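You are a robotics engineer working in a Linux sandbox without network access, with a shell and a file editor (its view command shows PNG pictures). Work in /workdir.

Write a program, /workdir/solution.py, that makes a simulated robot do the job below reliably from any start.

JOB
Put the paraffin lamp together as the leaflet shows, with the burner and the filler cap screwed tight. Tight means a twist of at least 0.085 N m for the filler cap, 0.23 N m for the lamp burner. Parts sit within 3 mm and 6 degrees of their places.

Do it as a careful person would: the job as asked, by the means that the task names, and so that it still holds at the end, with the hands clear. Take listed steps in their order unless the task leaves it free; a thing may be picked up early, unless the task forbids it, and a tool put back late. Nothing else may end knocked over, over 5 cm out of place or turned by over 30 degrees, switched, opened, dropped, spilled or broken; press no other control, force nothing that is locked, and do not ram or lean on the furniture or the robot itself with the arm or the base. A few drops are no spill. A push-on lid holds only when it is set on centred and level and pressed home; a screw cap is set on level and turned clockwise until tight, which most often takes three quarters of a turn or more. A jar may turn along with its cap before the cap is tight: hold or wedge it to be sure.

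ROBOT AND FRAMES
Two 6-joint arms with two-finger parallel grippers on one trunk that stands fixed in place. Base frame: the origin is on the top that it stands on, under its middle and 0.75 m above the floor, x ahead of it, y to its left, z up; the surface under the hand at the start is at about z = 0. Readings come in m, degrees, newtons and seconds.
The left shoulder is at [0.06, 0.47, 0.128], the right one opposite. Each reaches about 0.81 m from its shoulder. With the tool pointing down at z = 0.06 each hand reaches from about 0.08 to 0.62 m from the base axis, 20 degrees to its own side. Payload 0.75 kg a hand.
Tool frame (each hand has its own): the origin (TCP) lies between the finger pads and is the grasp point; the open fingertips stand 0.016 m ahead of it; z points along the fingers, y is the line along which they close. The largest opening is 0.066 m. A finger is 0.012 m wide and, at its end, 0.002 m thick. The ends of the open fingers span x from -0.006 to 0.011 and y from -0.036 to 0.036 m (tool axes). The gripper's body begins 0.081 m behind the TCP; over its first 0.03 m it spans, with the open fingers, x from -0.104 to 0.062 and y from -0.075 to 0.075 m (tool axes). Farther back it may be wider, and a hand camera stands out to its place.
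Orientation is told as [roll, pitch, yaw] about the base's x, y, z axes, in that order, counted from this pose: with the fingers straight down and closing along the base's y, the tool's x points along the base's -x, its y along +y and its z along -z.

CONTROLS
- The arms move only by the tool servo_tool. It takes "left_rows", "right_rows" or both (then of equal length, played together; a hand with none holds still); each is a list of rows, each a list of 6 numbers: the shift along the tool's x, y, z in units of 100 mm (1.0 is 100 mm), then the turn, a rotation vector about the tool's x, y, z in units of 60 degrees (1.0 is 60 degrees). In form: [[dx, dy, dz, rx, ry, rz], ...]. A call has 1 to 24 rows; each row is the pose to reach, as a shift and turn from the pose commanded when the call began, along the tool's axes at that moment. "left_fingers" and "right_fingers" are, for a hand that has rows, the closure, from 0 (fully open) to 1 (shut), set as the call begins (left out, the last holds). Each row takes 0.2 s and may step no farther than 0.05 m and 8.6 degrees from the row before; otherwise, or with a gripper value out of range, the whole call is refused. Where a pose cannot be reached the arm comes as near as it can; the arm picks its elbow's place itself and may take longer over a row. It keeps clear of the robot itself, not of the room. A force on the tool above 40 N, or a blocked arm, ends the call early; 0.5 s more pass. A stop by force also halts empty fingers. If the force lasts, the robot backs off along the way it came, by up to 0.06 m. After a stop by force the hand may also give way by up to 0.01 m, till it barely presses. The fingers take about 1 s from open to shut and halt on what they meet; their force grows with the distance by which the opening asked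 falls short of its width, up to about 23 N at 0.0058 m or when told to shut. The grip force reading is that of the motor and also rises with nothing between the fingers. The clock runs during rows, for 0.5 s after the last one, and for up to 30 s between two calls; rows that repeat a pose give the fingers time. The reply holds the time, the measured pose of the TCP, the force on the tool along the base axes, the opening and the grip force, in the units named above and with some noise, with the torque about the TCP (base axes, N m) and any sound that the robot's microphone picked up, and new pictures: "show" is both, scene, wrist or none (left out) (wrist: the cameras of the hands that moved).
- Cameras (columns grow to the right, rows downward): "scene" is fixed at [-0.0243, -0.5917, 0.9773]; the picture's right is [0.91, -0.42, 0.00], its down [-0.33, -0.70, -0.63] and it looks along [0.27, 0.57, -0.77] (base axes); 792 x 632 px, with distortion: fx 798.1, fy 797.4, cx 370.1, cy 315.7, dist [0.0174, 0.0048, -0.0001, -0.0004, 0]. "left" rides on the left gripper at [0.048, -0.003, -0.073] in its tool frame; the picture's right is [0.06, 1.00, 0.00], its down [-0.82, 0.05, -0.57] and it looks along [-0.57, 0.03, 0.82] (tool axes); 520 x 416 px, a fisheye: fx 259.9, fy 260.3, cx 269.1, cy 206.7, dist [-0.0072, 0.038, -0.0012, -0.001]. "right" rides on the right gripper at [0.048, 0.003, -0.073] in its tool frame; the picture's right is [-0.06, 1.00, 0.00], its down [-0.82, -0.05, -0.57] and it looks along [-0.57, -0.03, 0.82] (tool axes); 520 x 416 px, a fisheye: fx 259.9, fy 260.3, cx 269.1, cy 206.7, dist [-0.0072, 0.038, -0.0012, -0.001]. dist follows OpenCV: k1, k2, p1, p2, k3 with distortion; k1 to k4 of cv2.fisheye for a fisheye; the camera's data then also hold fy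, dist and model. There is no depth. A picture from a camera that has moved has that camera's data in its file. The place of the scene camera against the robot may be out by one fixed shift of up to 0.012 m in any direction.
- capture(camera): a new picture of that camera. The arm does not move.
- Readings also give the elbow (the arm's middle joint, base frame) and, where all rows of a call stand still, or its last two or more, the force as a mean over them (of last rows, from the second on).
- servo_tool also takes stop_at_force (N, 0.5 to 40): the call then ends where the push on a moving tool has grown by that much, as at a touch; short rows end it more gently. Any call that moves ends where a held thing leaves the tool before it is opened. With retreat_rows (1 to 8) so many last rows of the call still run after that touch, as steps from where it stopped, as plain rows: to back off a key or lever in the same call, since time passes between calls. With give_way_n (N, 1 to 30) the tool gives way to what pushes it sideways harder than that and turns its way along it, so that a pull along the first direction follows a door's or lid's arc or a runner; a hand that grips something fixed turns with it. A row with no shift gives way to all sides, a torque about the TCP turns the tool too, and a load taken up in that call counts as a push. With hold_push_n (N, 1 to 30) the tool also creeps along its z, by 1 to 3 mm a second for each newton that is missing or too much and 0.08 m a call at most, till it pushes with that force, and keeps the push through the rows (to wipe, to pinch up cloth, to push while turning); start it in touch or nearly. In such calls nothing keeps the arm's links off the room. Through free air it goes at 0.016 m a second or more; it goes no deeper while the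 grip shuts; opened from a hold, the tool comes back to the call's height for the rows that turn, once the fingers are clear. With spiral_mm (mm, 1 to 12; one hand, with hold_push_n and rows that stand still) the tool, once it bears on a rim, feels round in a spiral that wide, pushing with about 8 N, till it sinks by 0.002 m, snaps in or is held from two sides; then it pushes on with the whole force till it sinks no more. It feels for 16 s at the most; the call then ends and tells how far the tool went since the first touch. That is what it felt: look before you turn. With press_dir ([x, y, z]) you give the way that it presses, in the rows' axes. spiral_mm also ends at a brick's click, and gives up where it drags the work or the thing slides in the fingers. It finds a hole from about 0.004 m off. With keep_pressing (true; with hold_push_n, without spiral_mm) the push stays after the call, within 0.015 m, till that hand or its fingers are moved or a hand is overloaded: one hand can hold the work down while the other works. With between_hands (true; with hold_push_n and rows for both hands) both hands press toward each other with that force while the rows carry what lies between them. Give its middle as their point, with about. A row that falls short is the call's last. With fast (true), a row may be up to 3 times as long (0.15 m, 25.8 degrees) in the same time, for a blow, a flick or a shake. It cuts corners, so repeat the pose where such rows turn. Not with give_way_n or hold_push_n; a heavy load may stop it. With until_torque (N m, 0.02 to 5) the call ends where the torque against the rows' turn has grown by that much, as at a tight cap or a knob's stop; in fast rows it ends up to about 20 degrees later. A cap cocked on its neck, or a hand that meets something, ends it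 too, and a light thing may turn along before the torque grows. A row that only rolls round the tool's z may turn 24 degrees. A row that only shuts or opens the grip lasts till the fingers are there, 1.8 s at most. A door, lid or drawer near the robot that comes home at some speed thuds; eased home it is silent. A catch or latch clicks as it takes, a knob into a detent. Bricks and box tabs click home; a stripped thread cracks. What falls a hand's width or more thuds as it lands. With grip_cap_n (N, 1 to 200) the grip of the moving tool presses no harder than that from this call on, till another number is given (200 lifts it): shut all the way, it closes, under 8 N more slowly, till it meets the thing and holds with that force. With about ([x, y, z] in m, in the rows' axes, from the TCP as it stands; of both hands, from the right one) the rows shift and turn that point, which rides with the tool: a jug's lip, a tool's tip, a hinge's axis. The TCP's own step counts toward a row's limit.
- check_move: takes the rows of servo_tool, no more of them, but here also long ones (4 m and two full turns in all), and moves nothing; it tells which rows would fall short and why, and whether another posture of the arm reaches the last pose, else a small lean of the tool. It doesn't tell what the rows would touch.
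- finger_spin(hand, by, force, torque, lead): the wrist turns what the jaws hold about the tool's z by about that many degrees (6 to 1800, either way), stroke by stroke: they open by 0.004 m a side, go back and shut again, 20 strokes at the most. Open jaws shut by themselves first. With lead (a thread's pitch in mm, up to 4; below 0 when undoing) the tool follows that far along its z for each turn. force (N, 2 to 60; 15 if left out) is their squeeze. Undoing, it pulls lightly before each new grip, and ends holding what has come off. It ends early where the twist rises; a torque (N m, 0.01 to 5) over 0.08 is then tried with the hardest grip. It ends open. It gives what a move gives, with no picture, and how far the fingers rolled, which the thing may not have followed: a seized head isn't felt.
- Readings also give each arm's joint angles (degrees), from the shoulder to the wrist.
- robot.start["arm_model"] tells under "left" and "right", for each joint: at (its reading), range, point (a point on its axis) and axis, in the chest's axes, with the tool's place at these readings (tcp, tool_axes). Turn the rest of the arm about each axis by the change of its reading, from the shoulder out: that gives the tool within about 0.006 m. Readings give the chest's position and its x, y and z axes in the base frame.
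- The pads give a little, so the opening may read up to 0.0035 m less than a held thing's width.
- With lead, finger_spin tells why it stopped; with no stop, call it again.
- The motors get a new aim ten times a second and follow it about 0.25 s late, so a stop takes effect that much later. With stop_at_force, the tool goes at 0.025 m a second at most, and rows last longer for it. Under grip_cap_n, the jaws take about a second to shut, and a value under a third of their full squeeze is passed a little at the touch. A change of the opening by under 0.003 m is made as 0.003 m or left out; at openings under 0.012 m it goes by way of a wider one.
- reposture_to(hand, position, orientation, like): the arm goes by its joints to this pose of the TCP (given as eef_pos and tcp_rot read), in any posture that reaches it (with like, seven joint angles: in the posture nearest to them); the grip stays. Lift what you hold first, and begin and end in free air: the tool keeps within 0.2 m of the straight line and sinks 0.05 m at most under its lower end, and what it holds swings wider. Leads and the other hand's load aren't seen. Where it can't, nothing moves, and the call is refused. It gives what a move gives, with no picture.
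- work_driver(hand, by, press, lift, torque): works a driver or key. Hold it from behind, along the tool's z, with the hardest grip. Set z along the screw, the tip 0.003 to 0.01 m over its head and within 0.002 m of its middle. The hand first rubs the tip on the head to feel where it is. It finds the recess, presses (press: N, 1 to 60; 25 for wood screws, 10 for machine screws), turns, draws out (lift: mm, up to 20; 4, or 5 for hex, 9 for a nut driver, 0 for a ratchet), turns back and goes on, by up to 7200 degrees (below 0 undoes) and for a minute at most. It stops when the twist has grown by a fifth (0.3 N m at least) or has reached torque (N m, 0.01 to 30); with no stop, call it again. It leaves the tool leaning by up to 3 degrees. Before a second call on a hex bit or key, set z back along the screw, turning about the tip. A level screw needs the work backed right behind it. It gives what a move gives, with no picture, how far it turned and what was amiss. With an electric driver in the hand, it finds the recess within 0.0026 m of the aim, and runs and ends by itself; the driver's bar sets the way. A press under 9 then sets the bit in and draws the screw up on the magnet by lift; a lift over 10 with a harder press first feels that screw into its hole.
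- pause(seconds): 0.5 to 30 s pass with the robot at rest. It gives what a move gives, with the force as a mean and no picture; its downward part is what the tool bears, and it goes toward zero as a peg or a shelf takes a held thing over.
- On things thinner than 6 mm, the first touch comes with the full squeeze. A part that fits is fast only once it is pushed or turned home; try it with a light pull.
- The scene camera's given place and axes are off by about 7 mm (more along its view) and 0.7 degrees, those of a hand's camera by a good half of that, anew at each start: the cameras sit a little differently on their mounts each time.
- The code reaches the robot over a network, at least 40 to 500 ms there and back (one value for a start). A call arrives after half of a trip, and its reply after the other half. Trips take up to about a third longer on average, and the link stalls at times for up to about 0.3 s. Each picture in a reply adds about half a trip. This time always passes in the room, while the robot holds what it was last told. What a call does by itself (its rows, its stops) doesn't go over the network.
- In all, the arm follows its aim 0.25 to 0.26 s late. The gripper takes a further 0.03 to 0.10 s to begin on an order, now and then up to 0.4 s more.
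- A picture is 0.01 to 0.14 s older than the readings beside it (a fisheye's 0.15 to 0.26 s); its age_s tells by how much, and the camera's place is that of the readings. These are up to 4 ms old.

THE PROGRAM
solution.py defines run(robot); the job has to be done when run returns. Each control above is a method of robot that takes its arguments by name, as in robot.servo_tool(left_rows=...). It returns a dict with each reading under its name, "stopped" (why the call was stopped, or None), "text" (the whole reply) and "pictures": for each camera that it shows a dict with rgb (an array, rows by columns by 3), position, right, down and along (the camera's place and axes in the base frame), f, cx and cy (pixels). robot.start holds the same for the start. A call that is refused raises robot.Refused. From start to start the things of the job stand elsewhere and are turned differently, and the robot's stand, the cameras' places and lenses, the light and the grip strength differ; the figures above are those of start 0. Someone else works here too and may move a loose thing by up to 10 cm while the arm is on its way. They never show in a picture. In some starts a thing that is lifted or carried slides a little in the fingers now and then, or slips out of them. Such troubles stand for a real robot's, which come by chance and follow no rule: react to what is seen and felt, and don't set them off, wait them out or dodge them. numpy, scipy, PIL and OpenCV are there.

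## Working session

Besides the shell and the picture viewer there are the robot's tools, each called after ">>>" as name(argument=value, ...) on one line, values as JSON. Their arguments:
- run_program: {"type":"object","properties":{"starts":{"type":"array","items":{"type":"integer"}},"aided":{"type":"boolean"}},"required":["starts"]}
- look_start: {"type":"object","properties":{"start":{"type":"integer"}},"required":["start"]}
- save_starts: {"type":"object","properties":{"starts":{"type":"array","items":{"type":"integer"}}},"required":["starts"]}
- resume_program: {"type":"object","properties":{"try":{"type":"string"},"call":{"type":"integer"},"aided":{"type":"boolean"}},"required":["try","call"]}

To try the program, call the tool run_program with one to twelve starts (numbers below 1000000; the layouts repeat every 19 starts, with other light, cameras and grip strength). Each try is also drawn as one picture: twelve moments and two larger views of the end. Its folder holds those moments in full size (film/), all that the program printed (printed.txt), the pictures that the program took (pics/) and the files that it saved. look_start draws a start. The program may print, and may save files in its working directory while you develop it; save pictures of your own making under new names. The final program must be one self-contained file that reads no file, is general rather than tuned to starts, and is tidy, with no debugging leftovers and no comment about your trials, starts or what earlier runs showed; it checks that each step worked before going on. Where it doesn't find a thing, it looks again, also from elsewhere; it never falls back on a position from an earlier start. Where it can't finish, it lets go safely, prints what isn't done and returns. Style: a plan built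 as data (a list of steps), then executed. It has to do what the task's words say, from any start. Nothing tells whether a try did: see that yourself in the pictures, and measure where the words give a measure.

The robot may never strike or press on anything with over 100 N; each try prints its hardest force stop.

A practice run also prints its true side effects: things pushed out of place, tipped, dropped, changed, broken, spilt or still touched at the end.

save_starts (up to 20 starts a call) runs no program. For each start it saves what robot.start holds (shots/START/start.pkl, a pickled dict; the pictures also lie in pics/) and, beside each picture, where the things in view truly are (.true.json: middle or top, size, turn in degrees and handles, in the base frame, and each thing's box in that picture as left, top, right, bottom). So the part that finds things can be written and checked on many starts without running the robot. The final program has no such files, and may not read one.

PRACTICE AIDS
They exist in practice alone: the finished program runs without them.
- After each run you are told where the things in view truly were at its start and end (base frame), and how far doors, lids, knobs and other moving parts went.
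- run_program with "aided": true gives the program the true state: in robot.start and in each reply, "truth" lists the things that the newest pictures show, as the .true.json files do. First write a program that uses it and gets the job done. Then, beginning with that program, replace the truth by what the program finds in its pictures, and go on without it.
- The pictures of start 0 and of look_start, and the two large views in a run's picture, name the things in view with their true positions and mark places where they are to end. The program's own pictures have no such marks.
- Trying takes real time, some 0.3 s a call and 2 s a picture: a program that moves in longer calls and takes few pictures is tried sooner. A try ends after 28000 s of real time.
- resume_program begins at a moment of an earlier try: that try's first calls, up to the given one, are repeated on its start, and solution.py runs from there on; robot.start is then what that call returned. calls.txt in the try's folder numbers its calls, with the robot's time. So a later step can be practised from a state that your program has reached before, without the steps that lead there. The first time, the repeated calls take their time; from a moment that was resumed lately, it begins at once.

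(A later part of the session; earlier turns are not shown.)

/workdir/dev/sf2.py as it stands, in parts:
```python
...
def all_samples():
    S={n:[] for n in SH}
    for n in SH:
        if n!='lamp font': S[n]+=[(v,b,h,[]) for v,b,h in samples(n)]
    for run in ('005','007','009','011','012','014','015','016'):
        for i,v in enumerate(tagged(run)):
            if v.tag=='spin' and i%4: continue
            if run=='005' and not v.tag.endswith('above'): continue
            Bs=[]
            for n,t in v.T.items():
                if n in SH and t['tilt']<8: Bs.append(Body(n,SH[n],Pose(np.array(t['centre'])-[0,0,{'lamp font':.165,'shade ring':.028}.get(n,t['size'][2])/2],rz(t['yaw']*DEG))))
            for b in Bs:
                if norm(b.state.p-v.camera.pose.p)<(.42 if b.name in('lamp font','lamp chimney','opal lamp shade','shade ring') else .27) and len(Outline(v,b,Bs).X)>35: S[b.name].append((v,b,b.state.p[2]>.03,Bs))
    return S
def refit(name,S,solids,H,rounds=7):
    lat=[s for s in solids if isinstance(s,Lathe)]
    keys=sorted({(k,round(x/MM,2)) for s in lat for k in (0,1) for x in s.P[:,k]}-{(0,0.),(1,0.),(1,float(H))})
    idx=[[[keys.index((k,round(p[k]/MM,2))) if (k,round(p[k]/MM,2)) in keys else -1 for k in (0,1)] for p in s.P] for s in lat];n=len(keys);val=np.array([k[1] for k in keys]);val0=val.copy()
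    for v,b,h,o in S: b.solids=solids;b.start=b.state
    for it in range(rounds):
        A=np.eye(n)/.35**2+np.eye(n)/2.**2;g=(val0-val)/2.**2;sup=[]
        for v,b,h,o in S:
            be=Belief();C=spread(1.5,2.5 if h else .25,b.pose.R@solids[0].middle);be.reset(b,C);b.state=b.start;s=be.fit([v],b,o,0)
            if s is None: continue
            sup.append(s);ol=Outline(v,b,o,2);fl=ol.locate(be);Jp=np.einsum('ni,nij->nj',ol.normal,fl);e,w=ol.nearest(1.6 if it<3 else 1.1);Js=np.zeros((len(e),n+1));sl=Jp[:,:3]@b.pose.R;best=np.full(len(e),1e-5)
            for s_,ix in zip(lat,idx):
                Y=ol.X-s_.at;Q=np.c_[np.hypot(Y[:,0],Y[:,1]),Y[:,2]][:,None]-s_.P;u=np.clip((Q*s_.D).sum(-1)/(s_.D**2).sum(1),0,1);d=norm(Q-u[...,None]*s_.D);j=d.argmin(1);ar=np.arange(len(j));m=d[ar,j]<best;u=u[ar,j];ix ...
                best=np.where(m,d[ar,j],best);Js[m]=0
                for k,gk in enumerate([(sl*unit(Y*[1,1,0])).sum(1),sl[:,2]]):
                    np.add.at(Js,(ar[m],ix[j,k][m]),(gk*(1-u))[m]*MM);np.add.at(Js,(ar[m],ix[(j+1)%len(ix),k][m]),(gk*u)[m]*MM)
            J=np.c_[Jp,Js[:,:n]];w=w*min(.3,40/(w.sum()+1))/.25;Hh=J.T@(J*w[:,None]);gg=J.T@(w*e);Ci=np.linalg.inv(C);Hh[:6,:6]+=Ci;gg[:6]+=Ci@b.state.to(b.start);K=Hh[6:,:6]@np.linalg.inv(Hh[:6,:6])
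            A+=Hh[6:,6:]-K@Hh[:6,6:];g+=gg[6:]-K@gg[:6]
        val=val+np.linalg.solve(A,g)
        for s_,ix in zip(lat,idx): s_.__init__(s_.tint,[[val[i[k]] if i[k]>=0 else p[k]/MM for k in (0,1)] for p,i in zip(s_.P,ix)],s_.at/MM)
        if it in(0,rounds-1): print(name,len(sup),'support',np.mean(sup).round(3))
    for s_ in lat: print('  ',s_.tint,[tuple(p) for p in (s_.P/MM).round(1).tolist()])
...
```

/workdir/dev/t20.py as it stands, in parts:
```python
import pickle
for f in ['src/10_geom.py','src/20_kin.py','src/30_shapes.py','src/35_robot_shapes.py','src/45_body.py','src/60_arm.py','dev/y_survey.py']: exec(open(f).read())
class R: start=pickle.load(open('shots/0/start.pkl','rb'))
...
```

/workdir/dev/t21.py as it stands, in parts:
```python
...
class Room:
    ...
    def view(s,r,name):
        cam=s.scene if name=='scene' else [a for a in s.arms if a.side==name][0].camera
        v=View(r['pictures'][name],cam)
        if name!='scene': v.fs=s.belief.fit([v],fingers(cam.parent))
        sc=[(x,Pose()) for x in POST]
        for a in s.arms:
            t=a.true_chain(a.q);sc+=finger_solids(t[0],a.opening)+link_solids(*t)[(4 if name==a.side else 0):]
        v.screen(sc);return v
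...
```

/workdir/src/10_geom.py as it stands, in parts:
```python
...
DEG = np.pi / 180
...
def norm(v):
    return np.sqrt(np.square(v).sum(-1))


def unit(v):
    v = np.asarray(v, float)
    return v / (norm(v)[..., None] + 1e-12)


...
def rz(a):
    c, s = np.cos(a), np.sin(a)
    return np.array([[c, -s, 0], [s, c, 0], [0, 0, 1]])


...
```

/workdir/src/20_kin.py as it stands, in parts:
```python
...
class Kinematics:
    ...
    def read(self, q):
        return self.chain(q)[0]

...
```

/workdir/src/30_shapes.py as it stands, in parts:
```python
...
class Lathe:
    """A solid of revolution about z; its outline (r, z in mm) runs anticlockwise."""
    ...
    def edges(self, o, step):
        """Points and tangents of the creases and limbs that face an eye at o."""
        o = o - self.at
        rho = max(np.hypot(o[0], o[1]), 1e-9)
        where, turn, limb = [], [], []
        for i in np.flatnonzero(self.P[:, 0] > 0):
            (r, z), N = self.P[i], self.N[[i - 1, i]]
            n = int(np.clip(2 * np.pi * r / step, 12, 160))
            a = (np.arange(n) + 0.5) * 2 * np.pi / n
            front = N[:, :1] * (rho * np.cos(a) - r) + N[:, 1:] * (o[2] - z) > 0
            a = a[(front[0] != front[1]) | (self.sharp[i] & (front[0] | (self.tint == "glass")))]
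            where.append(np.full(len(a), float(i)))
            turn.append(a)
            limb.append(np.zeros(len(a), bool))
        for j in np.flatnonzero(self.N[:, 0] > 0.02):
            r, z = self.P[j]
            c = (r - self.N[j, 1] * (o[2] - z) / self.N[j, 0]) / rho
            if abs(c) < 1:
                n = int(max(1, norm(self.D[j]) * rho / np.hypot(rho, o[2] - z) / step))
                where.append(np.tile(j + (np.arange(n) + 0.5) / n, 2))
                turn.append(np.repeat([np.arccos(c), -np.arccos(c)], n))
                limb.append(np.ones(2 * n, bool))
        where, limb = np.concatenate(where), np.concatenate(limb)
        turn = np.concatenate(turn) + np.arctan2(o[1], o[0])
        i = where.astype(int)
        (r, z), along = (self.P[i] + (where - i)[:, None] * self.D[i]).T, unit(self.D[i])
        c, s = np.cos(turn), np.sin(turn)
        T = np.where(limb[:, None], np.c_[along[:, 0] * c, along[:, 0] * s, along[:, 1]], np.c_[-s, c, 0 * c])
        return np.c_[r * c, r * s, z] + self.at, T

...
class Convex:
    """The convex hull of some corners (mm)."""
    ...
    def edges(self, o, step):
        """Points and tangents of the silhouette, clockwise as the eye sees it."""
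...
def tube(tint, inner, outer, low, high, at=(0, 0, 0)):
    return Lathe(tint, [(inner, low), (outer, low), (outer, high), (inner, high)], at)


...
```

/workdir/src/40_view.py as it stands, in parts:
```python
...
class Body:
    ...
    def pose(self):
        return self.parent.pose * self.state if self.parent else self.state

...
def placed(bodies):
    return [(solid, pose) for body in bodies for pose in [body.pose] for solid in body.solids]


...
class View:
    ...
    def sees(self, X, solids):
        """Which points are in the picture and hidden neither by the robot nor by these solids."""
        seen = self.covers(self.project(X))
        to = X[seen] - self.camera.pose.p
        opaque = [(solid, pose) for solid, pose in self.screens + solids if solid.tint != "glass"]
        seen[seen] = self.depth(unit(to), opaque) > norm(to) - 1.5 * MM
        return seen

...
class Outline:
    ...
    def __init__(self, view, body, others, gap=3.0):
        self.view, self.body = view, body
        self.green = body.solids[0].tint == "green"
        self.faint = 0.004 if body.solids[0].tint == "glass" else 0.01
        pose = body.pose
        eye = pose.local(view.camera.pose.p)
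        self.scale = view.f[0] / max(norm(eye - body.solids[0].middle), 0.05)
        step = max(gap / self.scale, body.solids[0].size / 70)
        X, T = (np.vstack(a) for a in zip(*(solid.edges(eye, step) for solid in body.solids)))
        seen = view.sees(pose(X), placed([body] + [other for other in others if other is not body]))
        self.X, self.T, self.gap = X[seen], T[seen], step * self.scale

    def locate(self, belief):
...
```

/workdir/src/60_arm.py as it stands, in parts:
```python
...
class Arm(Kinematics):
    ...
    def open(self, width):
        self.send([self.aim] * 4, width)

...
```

View /workdir/tmp/a.png

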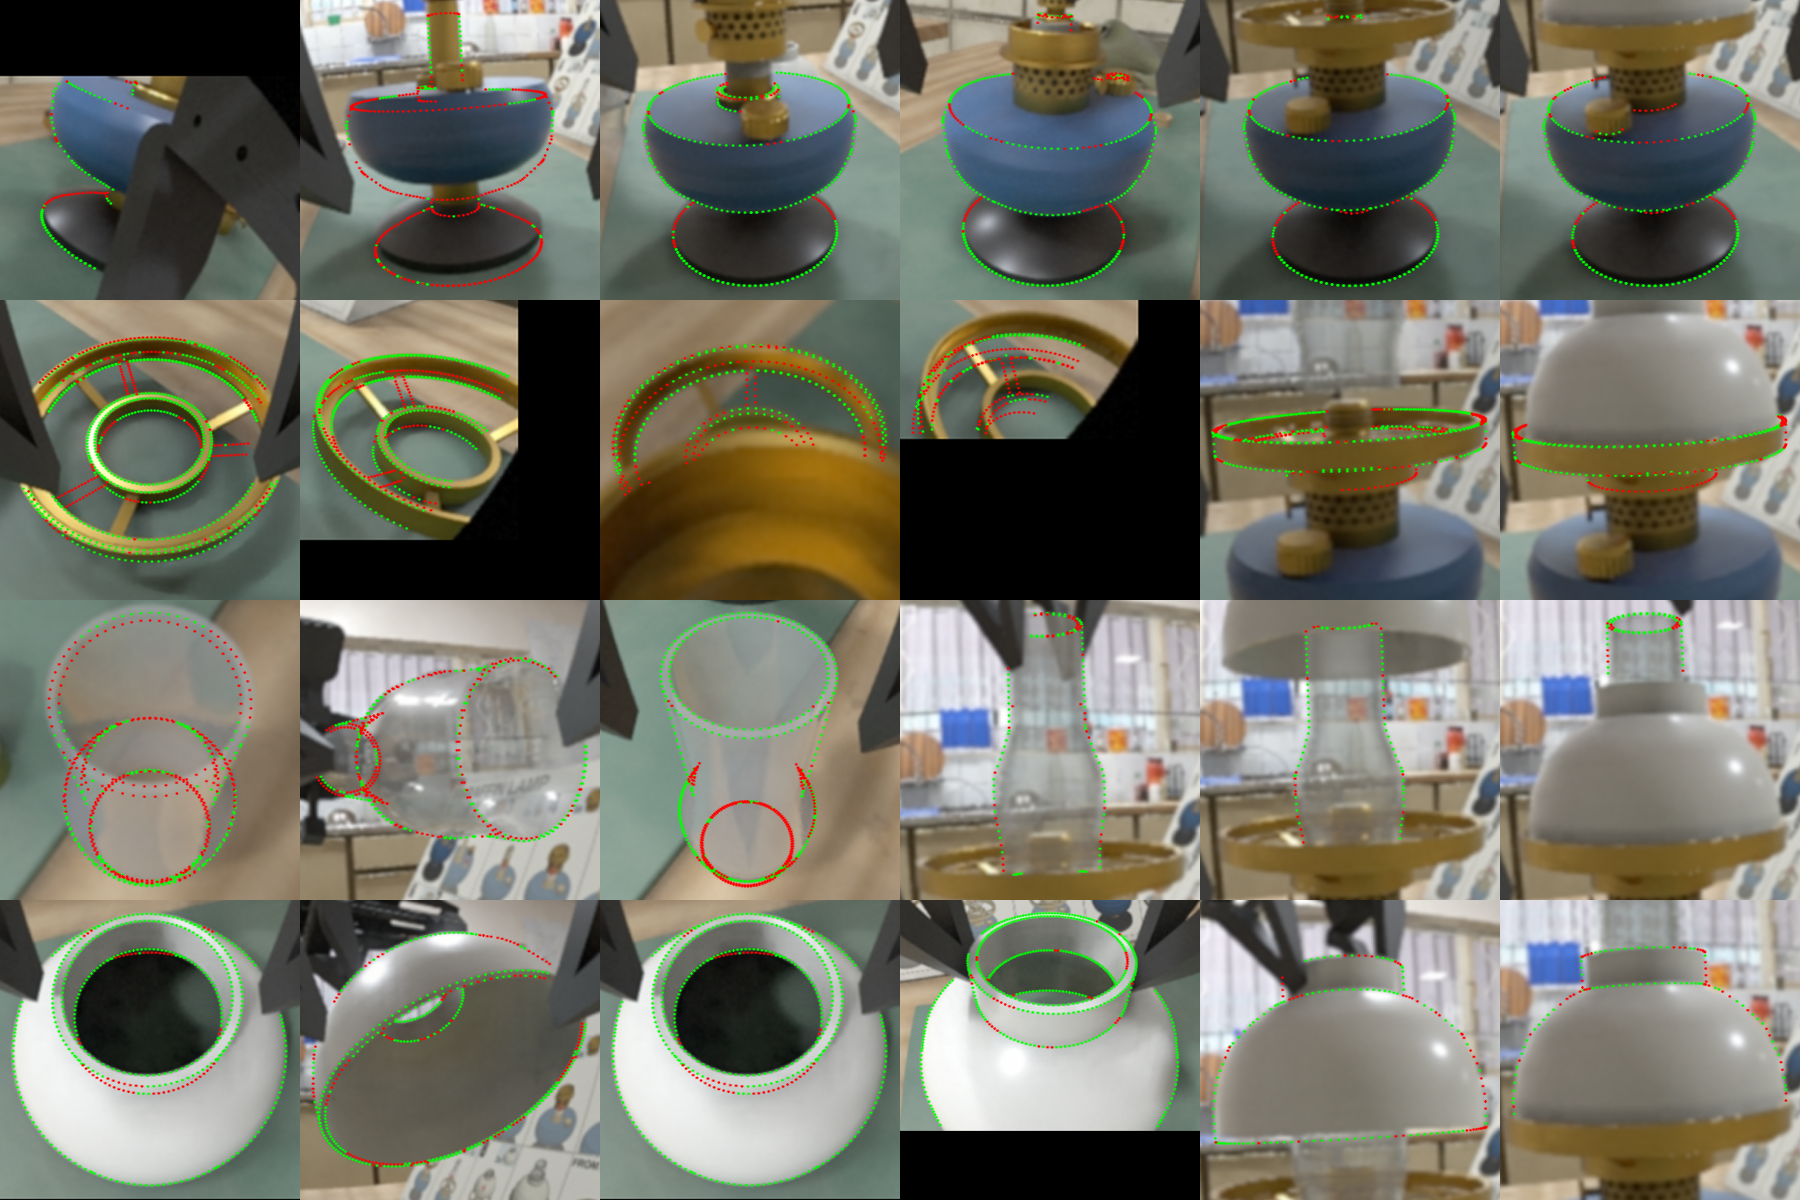

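```bash
cd /workdir; python3 - <<'E'
p='src/40_view.py';s=open(p).read()
s=s.replace('''        step = max(gap / self.scale, body.solids[0].size / 70)
        X, T = (np.vstack(a) for a in zip(*(solid.edges(eye, step) for solid in body.solids)))
        seen = view.sees(pose(X), placed([body] + [other for other in others if other is not body]))
        self.X, self.T, self.gap = X[seen], T[seen], step * self.scale
''','''        self.gap = max(gap, body.solids[0].size * self.scale / 70)
        X, T = (np.vstack(a) for a in zip(*(solid.edges(eye, self.gap / self.scale) for solid in body.solids)))
        shortening = norm(np.cross(T, unit(X - eye)))
        kept = np.diff(np.floor(np.cumsum(shortening)), prepend=0) > 0
        kept[kept] = view.sees(pose(X[kept]), placed([body] + [other for other in others if other is not body]))
        self.X, self.T = X[kept], T[kept]
''')
open(p,'w').write(s)
p='src/30_shapes.py';s=open(p).read()
s=s.replace("n = int(max(1, norm(self.D[j]) * rho / np.hypot(rho, o[2] - z) / step))","n = int(max(1, norm(self.D[j]) / step + 0.5))")
s=s.replace("n = int(np.clip(2 * np.pi * r / step, 12, 160))","n = int(max(2 * np.pi * r / step, 12))")
open(p,'w').write(s)
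p='dev/sf2.py';s=open(p).read()
s=s.replace("if s is None: continue","if s is None or (it>0 and s<.75*med): continue").replace("        val=val+np","        med=np.median(sup);val=val+np").replace("'lamp font':.165","'lamp font':.166")
open(p,'w').write(s)
E
cat > dev/shapes_try.py <<'E'
def spokes(t0): return [Convex("brass", np.array([(x, y, z + up) for x, z in ((34, 6), (61, 15)) for y in (-2.5, 2.5) for up in (0, 3)]) @ rz((turn+t0) * DEG).T) for turn in (0, 120, 240)]
TRY={'lamp font':([Lathe("blue", [(0, 42.8), (16.5, 42.8), (34.4, 47), (54.2, 56.1), (64.8, 66.3), (69.8, 78.9), (71.1, 96.7), (66.4, 108.3),(0, 108.3)]),
 Lathe("dark", [(0, 0), (62.8, 0), (62.8, 4), (44.8, 14), (25.7, 23), (16.5, 28.4), (16.5, 42.8), (0, 42.8)]),
 tube("brass", 17.2, 20.4, 108.3, 116.4), tube("brass", 6.2, 10.6, 108.3, 165),tube("brass", 4.1, 7.9, 108.3, 120.8, at=(52, 0, 0))],165),
'filler cap':([Lathe("brass", [(0, 11), (8.6, 11), (8.6, 0), (12.2, 0), (12.2, 12.9), (11.2, 14), (0, 14)])],14),
'round wick':([tube("brass", 11.9, 14.7, 0, 19.6), tube("white", 11.7, 14.6, 19.6, 53)],53),
'lamp burner':([Lathe("brass", [(15.7, 12),(17.5,9), (21.5, 9), (21.5, 0), (25.4, 0), (25.4, 31.7), (34, 31.7), (34, 35), (28.6, 35),(28.6, 50), (26, 50), (26, 34.5), (15.7, 34.5)])],50),
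'flame spreader':(SPREADER,35),
'shade ring':([Lathe("brass", [(61, 15.5), (70.8, 15.5), (70.8, 28), (67.8, 28), (67.8, 19), (61, 19)]),tube("brass", 30, 34.4, 0, 11)]+spokes(30),28),
'lamp chimney':([Lathe("glass", [(23.3, 0), (25.2, 0), (25.2, 13), (26.5, 24), (28.3, 34), (28.5, 44), (28.2, 54),(24.0, 64), (19.8, 77), (19.6, 90), (19.6, 134), (17.6, 134), (17.6, 90), (17.8, 77),(26.1, 54), (26.1, 34), (23.3, 13)])],134),
'opal lamp shade':([Lathe("white",[(63.4, 0.0), (65.8, 0.0), (66.1, 13.7), (63.7, 28.5), (56.9, 43.9), (45.7, 54.7), (35.8, 61.7), (29.8, 64.2), (29.8, 80.0), (26.6, 80.0), (26.6, 61.9), (42.0, 52.0), (54.5, 40.0), (60.5, 27.0)])],80)}
E
(python3 dev/sf2.py cap wick burner spreader > tmp/o1.txt &  python3 dev/sf2.py font ring chim opal > tmp/o2.txt; wait); cat tmp/o1.txt tmp/o2.txt
```

```text
Still running in the background as job /tmp/bash_jobs.1000/b43b04c8dbde (pid 3437).bash:  3443 Killed                     python3 dev/sf2.py font ring chim opal > tmp/o2.txt
```

```bash
cd /workdir; cat tmp/o1.txt; ps aux | grep sf2 | head -3; free -m
```

```text
filler cap 58 support 0.447
filler cap 39 support 0.639
   brass [(0.0, 10.5), (8.5, 10.5), (8.5, 0.0), (12.2, 0.0), (12.2, 13.7), (11.3, 14.0), (0.0, 14.0)]
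round wick 27 support 0.459
round wick 15 support 0.624
   brass [(12.4, 0.0), (15.1, 0.0), (15.1, 20.0), (12.4, 20.0)]
   white [(12.0, 20.0), (14.9, 20.0), (14.9, 53.0), (12.0, 53.0)]
lamp burner 67 support 0.435
lamp burner 43 support 0.537
   brass [(16.2, 13.0), (17.8, 9.4), (22.4, 9.4), (22.4, 0.0), (25.3, 0.0), (25.3, 31.0), (34.0, 31.0), (34.0, 34.0), (28.8, 34.0), (28.8, 50.0), (26.3, 50.0), (26.3, 34.1), (16.2, 34.1)]
flame spreader 21 support 0.395
flame spreader 15 support 0.704
   brass [(0.0, 0.0), (4.5, 0.0), (5.8, 2.3), (5.8, 19.9), (12.0, 19.9), (12.0, 32.2), (10.7, 35.0), (0.0, 35.0)]
agent     3471  0.0  0.0   4320  2676 ?        S    17:19   0:00 grep sf2
               total        used        free      shared  buff/cache   available
Mem:            3984         302        3733          13         146        3682
Swap:              0           0           0
```

```bash
cd /workdir; sed -i 's/s=be.fit(\[v\],b,o,0)$/s=be.fit([v],b,o,0);v.fields={}/' dev/sf2.py; timeout 500 python3 dev/sf2.py font ring chim opal
```

```text
lamp font 86 support 0.492
lamp font 67 support 0.66
   blue [(0.0, 42.8), (16.7, 42.8), (34.6, 46.6), (55.3, 56.3), (65.4, 66.5), (70.2, 79.2), (71.1, 97.0), (66.4, 108.0), (0.0, 108.0)]
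   dark [(0.0, 0.0), (63.1, 0.0), (63.1, 0.2), (43.9, 12.4), (25.4, 22.4), (16.7, 27.5), (16.7, 42.8), (0.0, 42.8)]
   brass [(17.4, 108.0), (20.6, 108.0), (20.6, 115.9), (17.4, 115.9)]
   brass [(6.4, 108.0), (10.8, 108.0), (10.8, 165.0), (6.4, 165.0)]
   brass [(4.0, 108.0), (7.6, 108.0), (7.6, 120.1), (4.0, 120.1)]
shade ring 83 support 0.402
shade ring 49 support 0.591
   brass [(61.2, 16.4), (71.3, 16.4), (71.3, 28.0), (69.5, 28.0), (69.5, 17.2), (61.2, 17.2)]
   brass [(30.1, 0.0), (34.5, 0.0), (34.5, 11.0), (30.1, 11.0)]
lamp chimney 30 support 0.449
lamp chimney 21 support 0.514
   glass [(24.5, 0.0), (24.9, 0.0), (24.9, 12.5), (26.2, 24.0), (28.4, 33.5), (28.5, 44.0), (28.2, 53.9), (23.9, 63.7), (19.7, 77.3), (19.6, 90.0), (19.6, 134.0), (17.7, 134.0), (17.7, 90.0), (18.0, 77.3), (27.6, 53.9), (27.6, 33.5), (24.5, 12.5)]
opal lamp shade 23 support 0.663
opal lamp shade 21 support 0.691
   white [(63.3, 0.0), (65.8, 0.0), (66.1, 13.5), (63.7, 28.4), (56.7, 44.1), (45.8, 55.7), (36.2, 61.4), (29.8, 64.1), (29.8, 80.0), (26.6, 80.0), (26.6, 61.8), (42.0, 52.0), (54.5, 40.0), (60.5, 27.0)]
```

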